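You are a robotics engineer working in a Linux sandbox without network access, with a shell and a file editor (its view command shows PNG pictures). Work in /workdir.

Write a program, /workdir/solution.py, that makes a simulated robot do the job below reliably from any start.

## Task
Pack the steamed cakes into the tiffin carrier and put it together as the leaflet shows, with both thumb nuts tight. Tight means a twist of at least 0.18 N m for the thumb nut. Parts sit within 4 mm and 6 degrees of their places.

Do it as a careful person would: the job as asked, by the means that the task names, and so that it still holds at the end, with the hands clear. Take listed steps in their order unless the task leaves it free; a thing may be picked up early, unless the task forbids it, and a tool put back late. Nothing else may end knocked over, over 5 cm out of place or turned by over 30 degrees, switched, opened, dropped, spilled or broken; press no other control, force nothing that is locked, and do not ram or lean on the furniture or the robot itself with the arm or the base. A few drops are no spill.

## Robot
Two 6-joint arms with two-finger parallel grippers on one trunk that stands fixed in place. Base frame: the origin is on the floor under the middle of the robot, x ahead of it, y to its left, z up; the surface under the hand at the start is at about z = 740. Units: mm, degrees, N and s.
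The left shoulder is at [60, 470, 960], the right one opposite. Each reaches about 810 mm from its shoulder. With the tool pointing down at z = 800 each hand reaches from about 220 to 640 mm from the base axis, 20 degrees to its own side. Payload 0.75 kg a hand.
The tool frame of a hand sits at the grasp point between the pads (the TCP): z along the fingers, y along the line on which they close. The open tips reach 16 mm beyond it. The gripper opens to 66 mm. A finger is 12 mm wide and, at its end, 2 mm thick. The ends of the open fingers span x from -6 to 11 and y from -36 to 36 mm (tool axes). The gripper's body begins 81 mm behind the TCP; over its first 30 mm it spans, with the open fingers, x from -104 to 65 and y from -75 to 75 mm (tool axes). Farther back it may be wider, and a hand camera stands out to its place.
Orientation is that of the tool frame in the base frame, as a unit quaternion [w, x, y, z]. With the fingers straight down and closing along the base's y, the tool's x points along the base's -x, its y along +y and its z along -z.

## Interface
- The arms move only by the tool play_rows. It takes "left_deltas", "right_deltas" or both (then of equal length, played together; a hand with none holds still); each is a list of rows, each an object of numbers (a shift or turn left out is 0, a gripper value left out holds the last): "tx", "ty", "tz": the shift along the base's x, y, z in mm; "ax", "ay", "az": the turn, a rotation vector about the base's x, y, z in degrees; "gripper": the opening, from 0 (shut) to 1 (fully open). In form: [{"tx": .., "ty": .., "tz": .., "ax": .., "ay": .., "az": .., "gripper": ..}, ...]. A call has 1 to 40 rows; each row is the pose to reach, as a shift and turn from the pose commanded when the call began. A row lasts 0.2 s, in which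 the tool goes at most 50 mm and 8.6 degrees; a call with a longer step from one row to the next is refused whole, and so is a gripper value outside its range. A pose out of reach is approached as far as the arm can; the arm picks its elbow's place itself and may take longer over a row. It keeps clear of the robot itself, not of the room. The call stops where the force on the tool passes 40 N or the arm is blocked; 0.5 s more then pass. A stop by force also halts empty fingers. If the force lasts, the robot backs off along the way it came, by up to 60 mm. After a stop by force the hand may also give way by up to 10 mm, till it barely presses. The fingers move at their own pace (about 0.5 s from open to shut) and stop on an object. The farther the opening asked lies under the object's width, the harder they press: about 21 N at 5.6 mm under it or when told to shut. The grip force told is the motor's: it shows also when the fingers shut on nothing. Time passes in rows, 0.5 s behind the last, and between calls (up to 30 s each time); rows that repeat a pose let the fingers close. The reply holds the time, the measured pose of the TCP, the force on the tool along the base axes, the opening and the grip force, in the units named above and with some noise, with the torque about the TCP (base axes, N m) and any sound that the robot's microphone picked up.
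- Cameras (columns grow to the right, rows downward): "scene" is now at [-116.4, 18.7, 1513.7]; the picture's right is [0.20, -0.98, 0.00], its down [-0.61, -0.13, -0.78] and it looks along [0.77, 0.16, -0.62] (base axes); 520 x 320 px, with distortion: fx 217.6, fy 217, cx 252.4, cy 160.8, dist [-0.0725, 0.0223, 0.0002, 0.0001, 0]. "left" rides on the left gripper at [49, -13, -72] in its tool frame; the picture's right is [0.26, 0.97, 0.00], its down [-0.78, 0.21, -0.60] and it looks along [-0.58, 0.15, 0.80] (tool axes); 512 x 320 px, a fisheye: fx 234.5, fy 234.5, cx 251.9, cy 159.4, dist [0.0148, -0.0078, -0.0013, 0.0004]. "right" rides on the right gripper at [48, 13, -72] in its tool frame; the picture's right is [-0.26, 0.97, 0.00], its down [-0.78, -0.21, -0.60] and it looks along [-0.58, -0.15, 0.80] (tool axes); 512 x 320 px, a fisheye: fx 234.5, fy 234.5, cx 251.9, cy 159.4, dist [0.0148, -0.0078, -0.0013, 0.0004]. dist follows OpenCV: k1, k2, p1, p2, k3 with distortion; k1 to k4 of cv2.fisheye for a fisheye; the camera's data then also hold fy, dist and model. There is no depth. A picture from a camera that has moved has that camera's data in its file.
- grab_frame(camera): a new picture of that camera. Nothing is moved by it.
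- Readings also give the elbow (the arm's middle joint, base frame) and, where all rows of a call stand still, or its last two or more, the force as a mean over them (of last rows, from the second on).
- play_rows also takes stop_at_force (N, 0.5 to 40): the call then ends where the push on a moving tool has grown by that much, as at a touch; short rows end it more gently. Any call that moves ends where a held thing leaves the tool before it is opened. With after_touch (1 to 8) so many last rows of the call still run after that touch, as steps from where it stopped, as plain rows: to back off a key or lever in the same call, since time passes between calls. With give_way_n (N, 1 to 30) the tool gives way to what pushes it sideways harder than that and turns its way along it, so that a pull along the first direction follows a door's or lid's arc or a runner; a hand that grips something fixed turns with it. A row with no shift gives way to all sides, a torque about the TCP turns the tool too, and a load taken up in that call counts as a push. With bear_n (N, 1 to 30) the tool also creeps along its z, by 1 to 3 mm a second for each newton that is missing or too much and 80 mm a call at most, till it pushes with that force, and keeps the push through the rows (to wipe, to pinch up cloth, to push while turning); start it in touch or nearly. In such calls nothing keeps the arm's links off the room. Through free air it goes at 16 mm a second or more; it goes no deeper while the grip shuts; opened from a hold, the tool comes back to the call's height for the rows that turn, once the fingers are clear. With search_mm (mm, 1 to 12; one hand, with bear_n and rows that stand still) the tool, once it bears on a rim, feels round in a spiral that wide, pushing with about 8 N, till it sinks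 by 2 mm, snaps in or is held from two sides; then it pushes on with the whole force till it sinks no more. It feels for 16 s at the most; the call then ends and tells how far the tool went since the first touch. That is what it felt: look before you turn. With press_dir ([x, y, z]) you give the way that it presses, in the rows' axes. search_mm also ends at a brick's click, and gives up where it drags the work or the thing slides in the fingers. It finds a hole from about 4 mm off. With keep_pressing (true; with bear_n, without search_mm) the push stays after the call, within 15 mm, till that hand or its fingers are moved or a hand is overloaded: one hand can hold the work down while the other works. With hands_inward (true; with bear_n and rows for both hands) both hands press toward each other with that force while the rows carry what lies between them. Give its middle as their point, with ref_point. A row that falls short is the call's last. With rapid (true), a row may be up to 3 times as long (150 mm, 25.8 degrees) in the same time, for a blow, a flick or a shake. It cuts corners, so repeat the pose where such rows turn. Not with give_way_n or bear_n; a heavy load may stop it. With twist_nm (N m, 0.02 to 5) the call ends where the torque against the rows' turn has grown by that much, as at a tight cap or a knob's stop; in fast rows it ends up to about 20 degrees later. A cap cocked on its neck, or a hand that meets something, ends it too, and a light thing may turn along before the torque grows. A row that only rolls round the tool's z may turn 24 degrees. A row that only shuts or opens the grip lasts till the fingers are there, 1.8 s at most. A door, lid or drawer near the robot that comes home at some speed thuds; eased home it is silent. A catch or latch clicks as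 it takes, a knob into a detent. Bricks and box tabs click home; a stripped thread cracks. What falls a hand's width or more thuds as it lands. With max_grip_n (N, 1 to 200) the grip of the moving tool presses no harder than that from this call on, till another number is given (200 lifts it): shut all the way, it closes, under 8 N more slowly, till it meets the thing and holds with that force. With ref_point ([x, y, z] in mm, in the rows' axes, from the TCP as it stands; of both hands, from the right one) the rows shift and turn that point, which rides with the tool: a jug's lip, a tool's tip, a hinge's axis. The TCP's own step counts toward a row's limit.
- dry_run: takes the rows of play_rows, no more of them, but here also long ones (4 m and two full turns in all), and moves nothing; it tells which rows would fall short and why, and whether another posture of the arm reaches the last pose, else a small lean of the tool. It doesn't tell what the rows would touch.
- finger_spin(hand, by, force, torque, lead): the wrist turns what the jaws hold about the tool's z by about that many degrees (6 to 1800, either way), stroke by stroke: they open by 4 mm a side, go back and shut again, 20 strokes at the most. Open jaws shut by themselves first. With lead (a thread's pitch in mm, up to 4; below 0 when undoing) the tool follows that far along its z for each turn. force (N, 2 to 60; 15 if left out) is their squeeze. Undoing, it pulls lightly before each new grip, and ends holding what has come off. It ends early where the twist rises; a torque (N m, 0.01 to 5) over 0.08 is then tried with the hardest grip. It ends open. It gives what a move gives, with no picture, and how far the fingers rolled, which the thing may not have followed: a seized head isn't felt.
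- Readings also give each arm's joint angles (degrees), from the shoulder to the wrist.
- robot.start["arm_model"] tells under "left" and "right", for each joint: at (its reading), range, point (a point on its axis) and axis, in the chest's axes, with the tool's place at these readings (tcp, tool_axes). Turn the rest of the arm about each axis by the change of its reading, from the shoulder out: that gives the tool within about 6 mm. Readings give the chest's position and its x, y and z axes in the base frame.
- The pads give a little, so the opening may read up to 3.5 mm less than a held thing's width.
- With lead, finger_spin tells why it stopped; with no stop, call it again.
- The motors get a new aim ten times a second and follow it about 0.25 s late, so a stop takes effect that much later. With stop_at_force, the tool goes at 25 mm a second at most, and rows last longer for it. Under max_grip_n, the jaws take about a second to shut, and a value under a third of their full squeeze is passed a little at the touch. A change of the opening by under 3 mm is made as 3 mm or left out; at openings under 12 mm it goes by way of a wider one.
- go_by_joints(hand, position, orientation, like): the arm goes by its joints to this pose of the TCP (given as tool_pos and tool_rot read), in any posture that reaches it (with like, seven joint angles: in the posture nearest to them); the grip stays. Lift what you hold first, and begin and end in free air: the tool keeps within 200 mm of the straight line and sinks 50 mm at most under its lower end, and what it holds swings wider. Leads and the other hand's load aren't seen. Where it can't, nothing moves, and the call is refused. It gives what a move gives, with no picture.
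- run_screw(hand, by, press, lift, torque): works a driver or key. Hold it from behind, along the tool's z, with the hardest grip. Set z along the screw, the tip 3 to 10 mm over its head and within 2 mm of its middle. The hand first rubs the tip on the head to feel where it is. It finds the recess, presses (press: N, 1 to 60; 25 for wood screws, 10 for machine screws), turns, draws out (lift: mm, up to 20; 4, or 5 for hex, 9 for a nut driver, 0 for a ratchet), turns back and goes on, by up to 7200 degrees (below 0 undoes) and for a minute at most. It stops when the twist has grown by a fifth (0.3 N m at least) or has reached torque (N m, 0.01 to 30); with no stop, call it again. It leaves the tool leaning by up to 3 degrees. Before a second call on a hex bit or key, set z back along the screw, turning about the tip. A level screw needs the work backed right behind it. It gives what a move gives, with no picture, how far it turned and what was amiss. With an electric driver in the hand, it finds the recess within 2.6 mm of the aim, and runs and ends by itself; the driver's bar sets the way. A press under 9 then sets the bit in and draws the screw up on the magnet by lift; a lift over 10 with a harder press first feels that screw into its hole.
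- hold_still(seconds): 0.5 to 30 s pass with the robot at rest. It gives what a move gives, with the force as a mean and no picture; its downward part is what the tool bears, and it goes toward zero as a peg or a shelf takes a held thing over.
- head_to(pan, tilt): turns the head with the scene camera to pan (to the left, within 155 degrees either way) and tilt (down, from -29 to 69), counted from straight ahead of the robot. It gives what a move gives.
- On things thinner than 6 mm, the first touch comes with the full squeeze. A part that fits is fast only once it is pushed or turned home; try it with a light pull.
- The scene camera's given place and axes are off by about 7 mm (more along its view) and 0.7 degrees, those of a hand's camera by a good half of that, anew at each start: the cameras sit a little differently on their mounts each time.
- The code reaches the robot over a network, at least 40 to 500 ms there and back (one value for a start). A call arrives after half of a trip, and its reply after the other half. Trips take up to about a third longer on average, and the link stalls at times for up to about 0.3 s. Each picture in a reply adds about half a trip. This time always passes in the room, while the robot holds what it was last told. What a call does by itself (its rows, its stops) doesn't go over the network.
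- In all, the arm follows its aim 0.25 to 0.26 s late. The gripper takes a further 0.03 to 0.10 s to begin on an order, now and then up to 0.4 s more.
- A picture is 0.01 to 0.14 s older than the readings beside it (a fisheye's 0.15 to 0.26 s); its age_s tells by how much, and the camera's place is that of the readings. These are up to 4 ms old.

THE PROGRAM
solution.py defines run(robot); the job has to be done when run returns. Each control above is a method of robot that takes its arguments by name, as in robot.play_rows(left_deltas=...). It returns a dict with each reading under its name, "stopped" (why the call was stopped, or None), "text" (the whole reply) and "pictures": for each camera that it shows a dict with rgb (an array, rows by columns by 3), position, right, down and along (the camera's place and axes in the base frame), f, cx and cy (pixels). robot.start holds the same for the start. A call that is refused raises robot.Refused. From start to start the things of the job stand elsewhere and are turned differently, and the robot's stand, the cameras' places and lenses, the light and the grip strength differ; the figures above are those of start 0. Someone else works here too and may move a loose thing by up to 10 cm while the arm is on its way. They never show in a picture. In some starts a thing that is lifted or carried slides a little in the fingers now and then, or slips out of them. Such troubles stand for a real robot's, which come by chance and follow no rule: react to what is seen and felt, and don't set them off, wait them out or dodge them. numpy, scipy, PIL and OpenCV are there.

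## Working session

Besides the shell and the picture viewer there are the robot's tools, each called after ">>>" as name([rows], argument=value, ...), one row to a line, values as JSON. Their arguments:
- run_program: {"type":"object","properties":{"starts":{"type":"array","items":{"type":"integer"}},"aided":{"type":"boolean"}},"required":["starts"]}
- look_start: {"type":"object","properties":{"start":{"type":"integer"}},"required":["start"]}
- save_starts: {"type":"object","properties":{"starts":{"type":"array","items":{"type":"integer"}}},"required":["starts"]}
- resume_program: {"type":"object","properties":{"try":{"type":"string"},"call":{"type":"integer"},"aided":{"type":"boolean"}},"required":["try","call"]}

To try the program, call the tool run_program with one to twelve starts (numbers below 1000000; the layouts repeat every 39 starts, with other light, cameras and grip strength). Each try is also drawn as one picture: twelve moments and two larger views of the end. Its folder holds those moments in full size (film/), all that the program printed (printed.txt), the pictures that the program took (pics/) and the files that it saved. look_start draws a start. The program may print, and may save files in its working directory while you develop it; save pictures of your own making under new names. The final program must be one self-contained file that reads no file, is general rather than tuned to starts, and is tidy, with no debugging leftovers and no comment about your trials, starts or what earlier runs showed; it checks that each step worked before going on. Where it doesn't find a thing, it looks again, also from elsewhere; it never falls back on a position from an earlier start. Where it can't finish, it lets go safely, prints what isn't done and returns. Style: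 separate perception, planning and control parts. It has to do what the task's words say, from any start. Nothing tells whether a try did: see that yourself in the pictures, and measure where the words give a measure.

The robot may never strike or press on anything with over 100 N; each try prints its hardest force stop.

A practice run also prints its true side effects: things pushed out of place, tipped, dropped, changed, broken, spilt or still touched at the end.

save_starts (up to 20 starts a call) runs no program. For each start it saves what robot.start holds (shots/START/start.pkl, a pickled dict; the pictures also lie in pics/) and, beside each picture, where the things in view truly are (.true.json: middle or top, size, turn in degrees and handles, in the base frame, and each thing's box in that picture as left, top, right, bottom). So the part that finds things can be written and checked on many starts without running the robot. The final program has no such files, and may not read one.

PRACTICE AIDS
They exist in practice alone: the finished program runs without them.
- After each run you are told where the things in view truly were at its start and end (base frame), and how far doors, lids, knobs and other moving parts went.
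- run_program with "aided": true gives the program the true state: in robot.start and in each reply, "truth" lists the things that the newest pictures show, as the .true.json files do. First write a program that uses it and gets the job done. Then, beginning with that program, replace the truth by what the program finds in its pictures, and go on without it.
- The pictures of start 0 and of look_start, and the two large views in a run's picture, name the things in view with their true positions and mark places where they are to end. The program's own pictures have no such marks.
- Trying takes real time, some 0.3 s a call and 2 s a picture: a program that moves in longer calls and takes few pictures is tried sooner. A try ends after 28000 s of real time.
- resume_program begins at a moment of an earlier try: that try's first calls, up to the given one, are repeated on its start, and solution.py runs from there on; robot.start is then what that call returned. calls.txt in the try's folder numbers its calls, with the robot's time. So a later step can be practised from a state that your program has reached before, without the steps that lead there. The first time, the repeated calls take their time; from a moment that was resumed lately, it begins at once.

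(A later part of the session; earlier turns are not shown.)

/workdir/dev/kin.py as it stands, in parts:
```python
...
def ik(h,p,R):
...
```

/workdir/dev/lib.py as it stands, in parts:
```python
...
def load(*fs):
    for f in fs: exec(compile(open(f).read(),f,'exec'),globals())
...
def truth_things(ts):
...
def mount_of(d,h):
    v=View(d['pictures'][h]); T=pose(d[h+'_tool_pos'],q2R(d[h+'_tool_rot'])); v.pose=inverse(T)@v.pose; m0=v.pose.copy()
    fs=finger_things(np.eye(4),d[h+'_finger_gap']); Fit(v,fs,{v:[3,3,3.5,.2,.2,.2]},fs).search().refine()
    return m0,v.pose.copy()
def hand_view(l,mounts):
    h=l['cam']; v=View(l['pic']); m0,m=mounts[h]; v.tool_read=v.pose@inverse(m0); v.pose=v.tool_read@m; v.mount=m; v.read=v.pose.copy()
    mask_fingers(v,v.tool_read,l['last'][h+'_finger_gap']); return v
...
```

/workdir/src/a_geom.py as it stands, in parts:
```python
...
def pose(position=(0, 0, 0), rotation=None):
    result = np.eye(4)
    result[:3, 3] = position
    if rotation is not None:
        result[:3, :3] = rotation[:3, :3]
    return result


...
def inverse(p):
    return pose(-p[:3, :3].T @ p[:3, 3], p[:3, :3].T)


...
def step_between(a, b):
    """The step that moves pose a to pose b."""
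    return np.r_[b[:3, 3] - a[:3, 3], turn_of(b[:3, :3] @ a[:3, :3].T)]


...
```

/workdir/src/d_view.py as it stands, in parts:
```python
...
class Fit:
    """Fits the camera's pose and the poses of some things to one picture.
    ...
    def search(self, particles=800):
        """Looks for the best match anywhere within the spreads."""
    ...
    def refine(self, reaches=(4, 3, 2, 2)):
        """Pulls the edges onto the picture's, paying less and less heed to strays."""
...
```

View /workdir/v/m0.png

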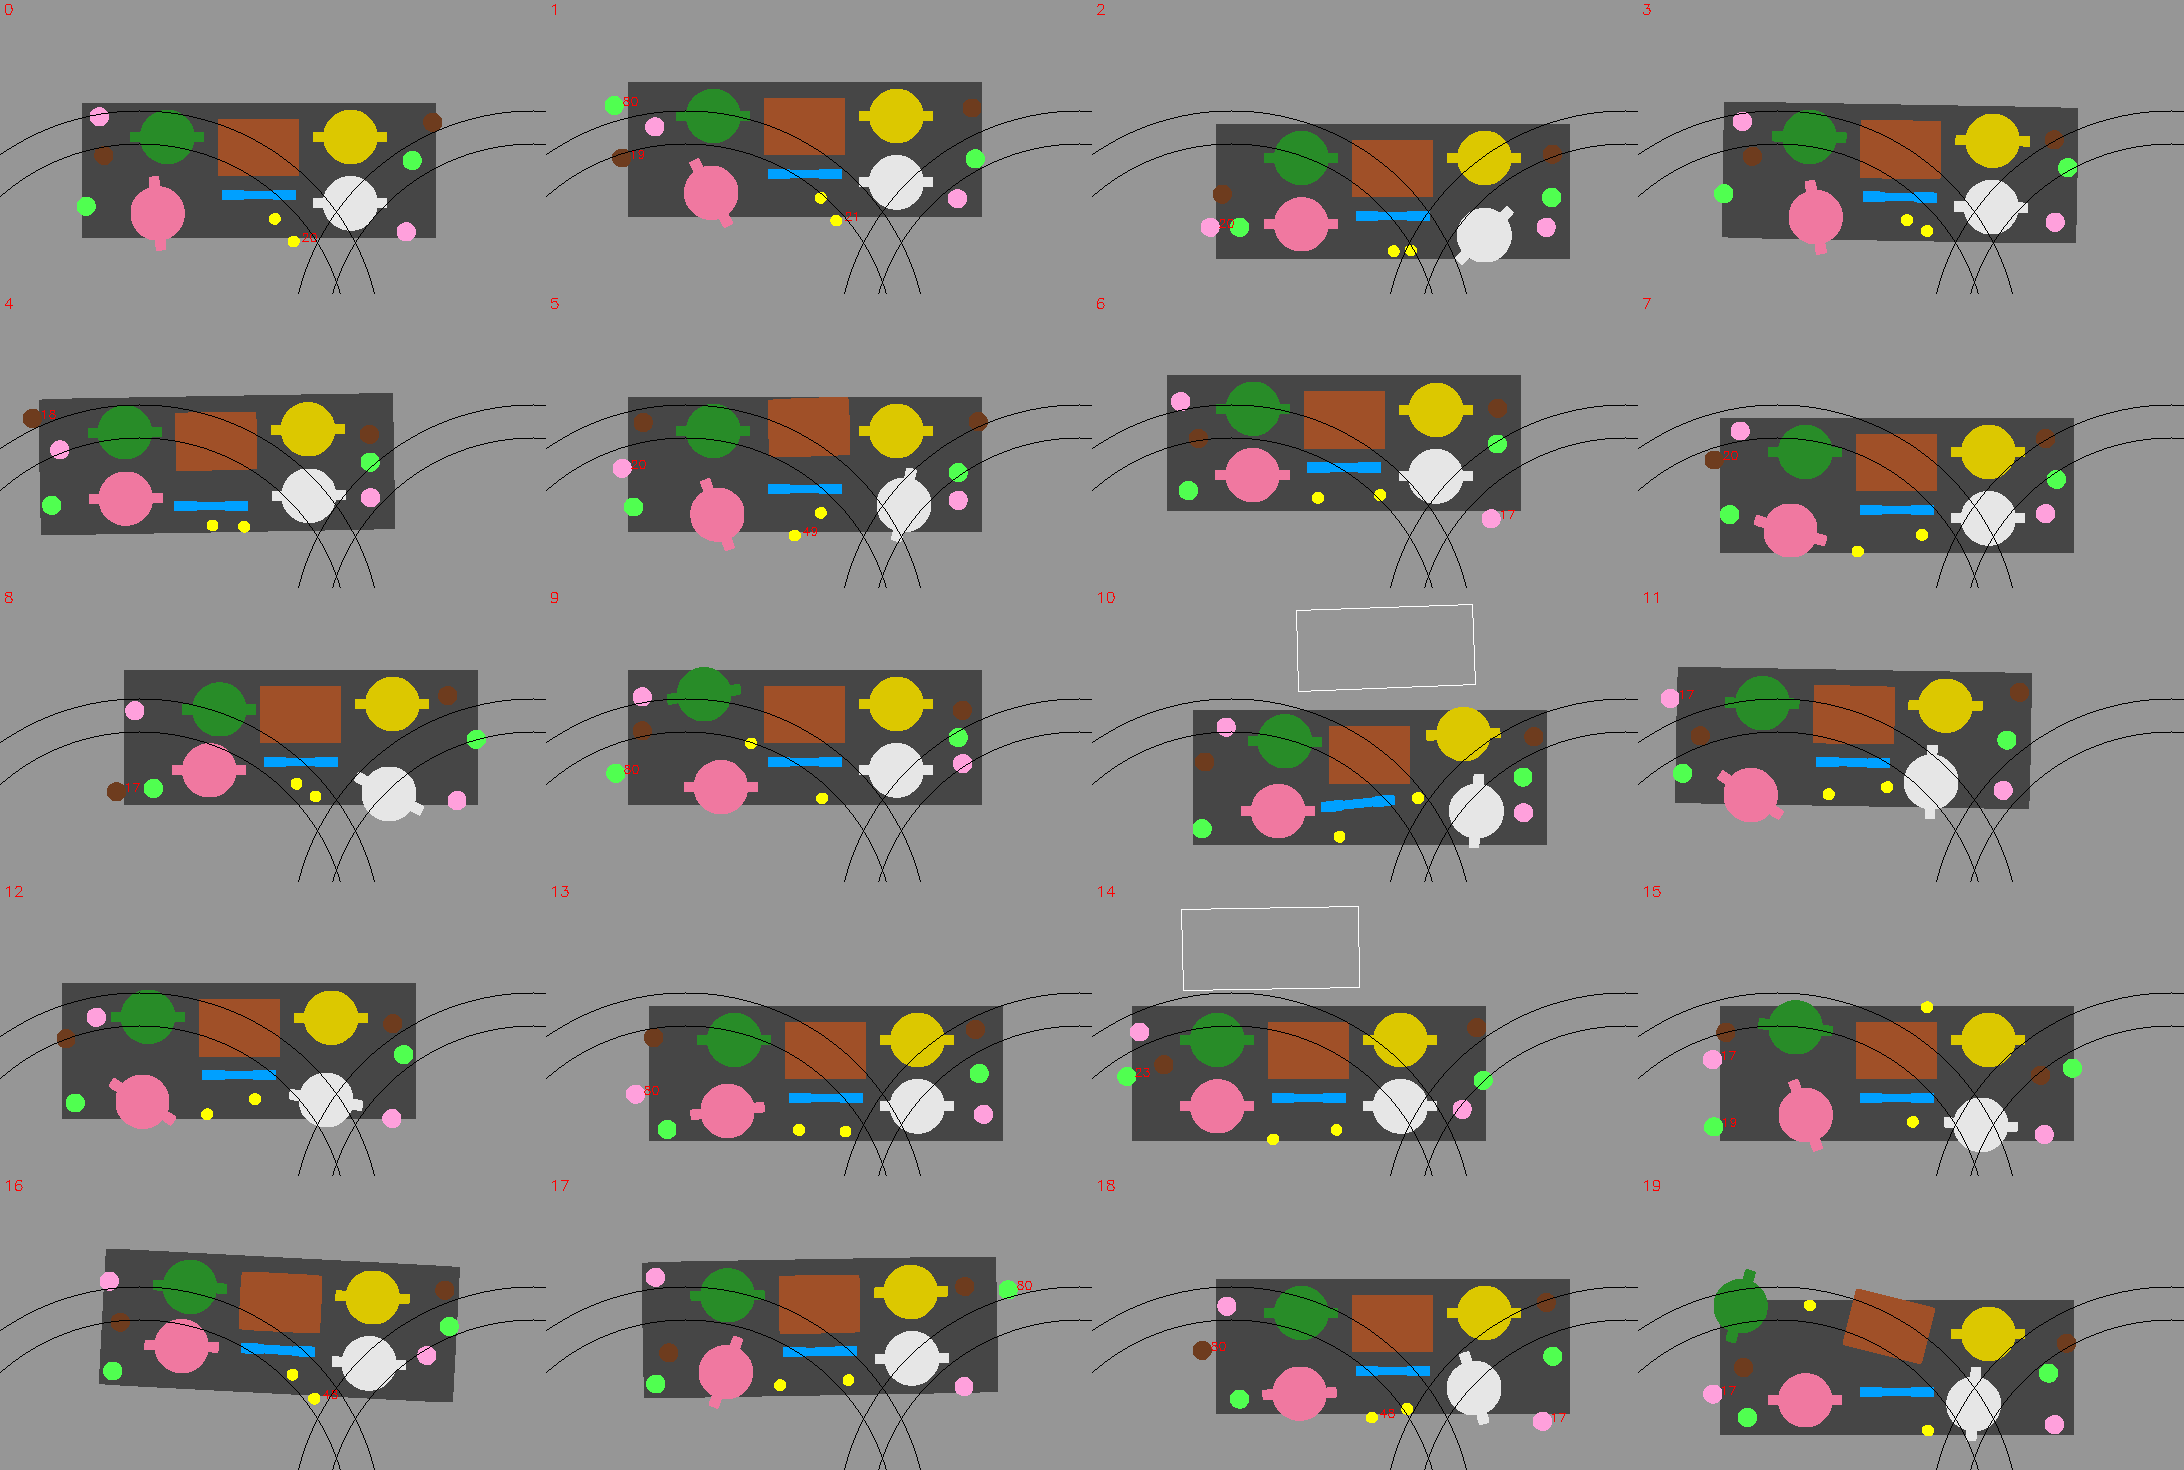

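View /workdir/v/m1.png

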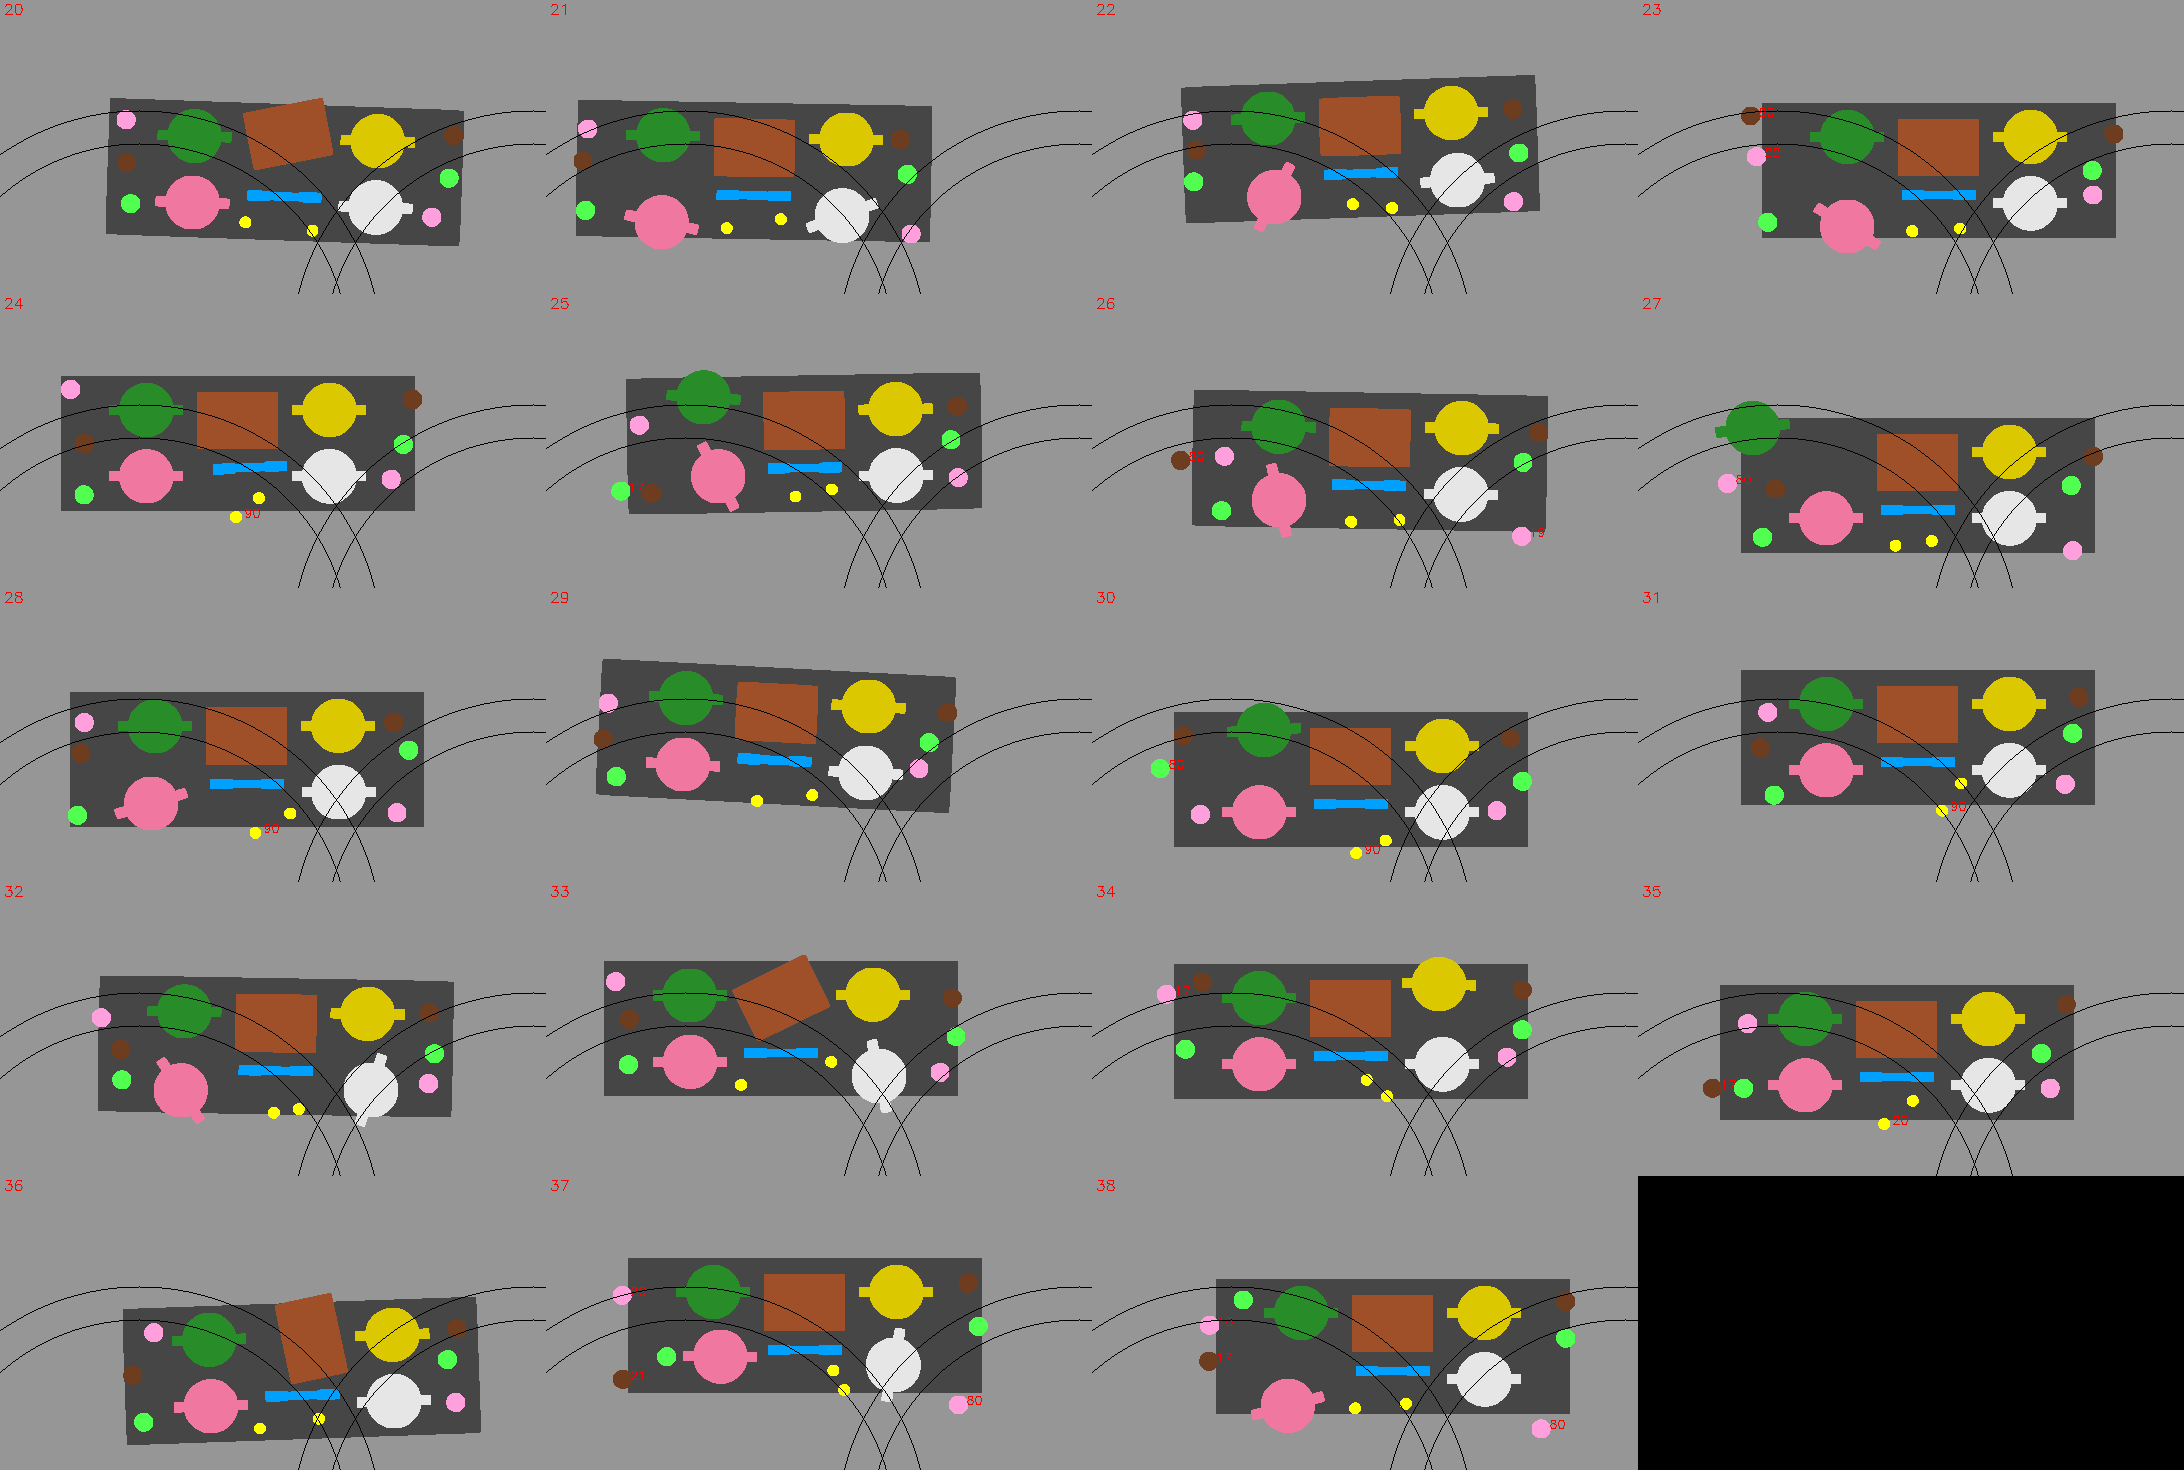

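```bash
cd /workdir; python - <<'E'
import sys; sys.path.insert(0,'dev')
from lib import *
from kin import *
np.set_printoptions(linewidth=200,suppress=True,precision=2)
d=pickle.load(open('shots/0/start.pkl','rb'))
print([k for k in d]); 
for k,v in d['arm_model'].items(): print(k,v if k!='right' else '')
print({k:v for k,v in d['pictures']['left'].items() if k!='rgb'})
D6={'left':[],'right':[]}; ch=[]
for s in range(39):
    d=pickle.load(open(f'shots/{s}/start.pkl','rb')); ch.append(np.r_[d['chest position'],d['head pan, tilt'],d['left_tool_pos'],d['right_tool_pos']])
    th=[t for t in truth_things(sum([json.load(open(f'shots/{s}/pics/000_{c}.true.json'))['things'] for c in('scene','left','right')],[])) if not t.tilted]
    for h in('left','right'):
        v=hand_view(dict(cam=h,pic=d['pictures'][h],last=d),{h:mount_of(d,h)})
        f=Fit(v,th,{v:[7,7,7,3,3,3.5]},[t for t in th if t.kind!='table']).search().refine((5,4,3,2))
        T=v.pose@inverse(v.mount); Tr=v.tool_read
        D6[h].append(np.r_[ik(h,T[:3,3],T[:3,:3])-ik(h,Tr[:3,3],Tr[:3,:3]),step_between(Tr,T)])
print(np.min(ch,0),np.max(ch,0))
for h in D6:
    a=np.array(D6[h]); print(h,a.mean(0),a.std(0)); print(np.corrcoef(a[:,:6].T)); print(np.sqrt(np.linalg.eigvalsh(np.cov(a[:,:6].T))))
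E
```

```text
['stopped', 'text', 'time_s', 'left_tool_pos', 'left_tool_rot', 'left_ft_force', 'left_torque', 'left_finger_gap', 'left_grip_force', 'left_joint angles', 'left_elbow', 'right_tool_pos', 'right_tool_rot', 'right_ft_force', 'right_torque', 'right_finger_gap', 'right_grip_force', 'right_joint angles', 'right_elbow', 'chest position', 'chest axes', 'head pan, tilt', 'pictures', 'arm_model']
left {'at': [60.02, 13.19, 0.01, 69.56, 0.05, 98.47, 59.79], 'range': [[-175.0, 175.0], [-104.0, 70.0], [0.0, 0.0], [2.0, 178.0], [-175.0, 175.0], [-105.0, 126.0], [-175.0, 175.0]], 'point': [[60.0, 470.0, -48.0], [60.0, 470.0, 0.0], [60.0, 470.0, 0.0], [123.2, 360.5, 278.5], [222.3, 188.6, 303.8], [271.9, 102.7, 316.4], [270.7, 104.6, 211.7]], 'axis': [[0.0, 0.0, -1.0], [0.8662, 0.4997, 0.0], [0.0, 0.0, 0.0], [0.8662, 0.4997, 0.0], [-0.4957, 0.8593, -0.1263], [0.8663, 0.4996, -0.0008], [0.0113, -0.018, 0.9998]], 'slides': [False, False, False, False, False, False, False], 'tcp': [269.7, 106.3, 116.7], 'tool_axes': [[-0.9999, 0.0032, 0.0106], [0.0034, 0.9998, 0.0179], [-0.0105, 0.018, -0.9998]]}
right 
{'position': array([ 221.8,   91.9, 1148.5]), 'right': array([-0.25,  0.97,  0.02]), 'down': array([0.78, 0.19, 0.59]), 'along': array([ 0.57,  0.17, -0.81]), 'f': 234.5, 'cx': 251.9, 'cy': 159.4, 'fy': 234.5, 'dist': array([ 0.01, -0.01, -0.  ,  0.  ]), 'model': 'fisheye', 'age_s': 0.215}
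[  -0.2   -0.2  959.7   -0.5   37.6  259.5   30.5  959.7  259.3 -342.5  962. ] [   0.2    0.2  960.3   30.    58.2  417.1  347.4 1085.2  464.7  -45.  1093.1]
left [ 0.23 -0.61  0.72  0.21 -0.64  0.22 -2.49 -0.69  1.   -0.56 -0.21  0.01] [1.23 0.83 1.13 2.54 1.9  2.14 2.76 4.79 1.49 1.97 2.23 2.35]
[[ 1.    0.17 -0.01 -0.89 -0.41  0.09]
 [ 0.17  1.   -0.96 -0.55  0.81 -0.03]
 [-0.01 -0.96  1.    0.42 -0.89  0.06]
 [-0.89 -0.55  0.42  1.   -0.02 -0.03]
 [-0.41  0.81 -0.89 -0.02  1.   -0.09]
 [ 0.09 -0.03  0.06 -0.03 -0.09  1.  ]]
[0.12 0.15 0.28 2.11 2.38 2.89]
right [ 0.35  0.4  -0.69 -0.66  0.91 -0.06 -0.61 -0.08  0.84 -0.73 -0.17  0.34] [1.27 0.8  1.19 2.23 2.06 2.53 2.97 5.34 1.5  1.82 2.2  2.58]
[[ 1.   -0.15  0.26 -0.86 -0.62  0.25]
 [-0.15  1.   -0.97 -0.29  0.83  0.17]
 [ 0.26 -0.97  1.    0.17 -0.88 -0.1 ]
 [-0.86 -0.29  0.17  1.    0.18 -0.36]
 [-0.62  0.83 -0.88  0.18  1.   -0.02]
 [ 0.25  0.17 -0.1  -0.36 -0.02  1.  ]]
[0.14 0.17 0.42 2.   2.57 3.  ]
```

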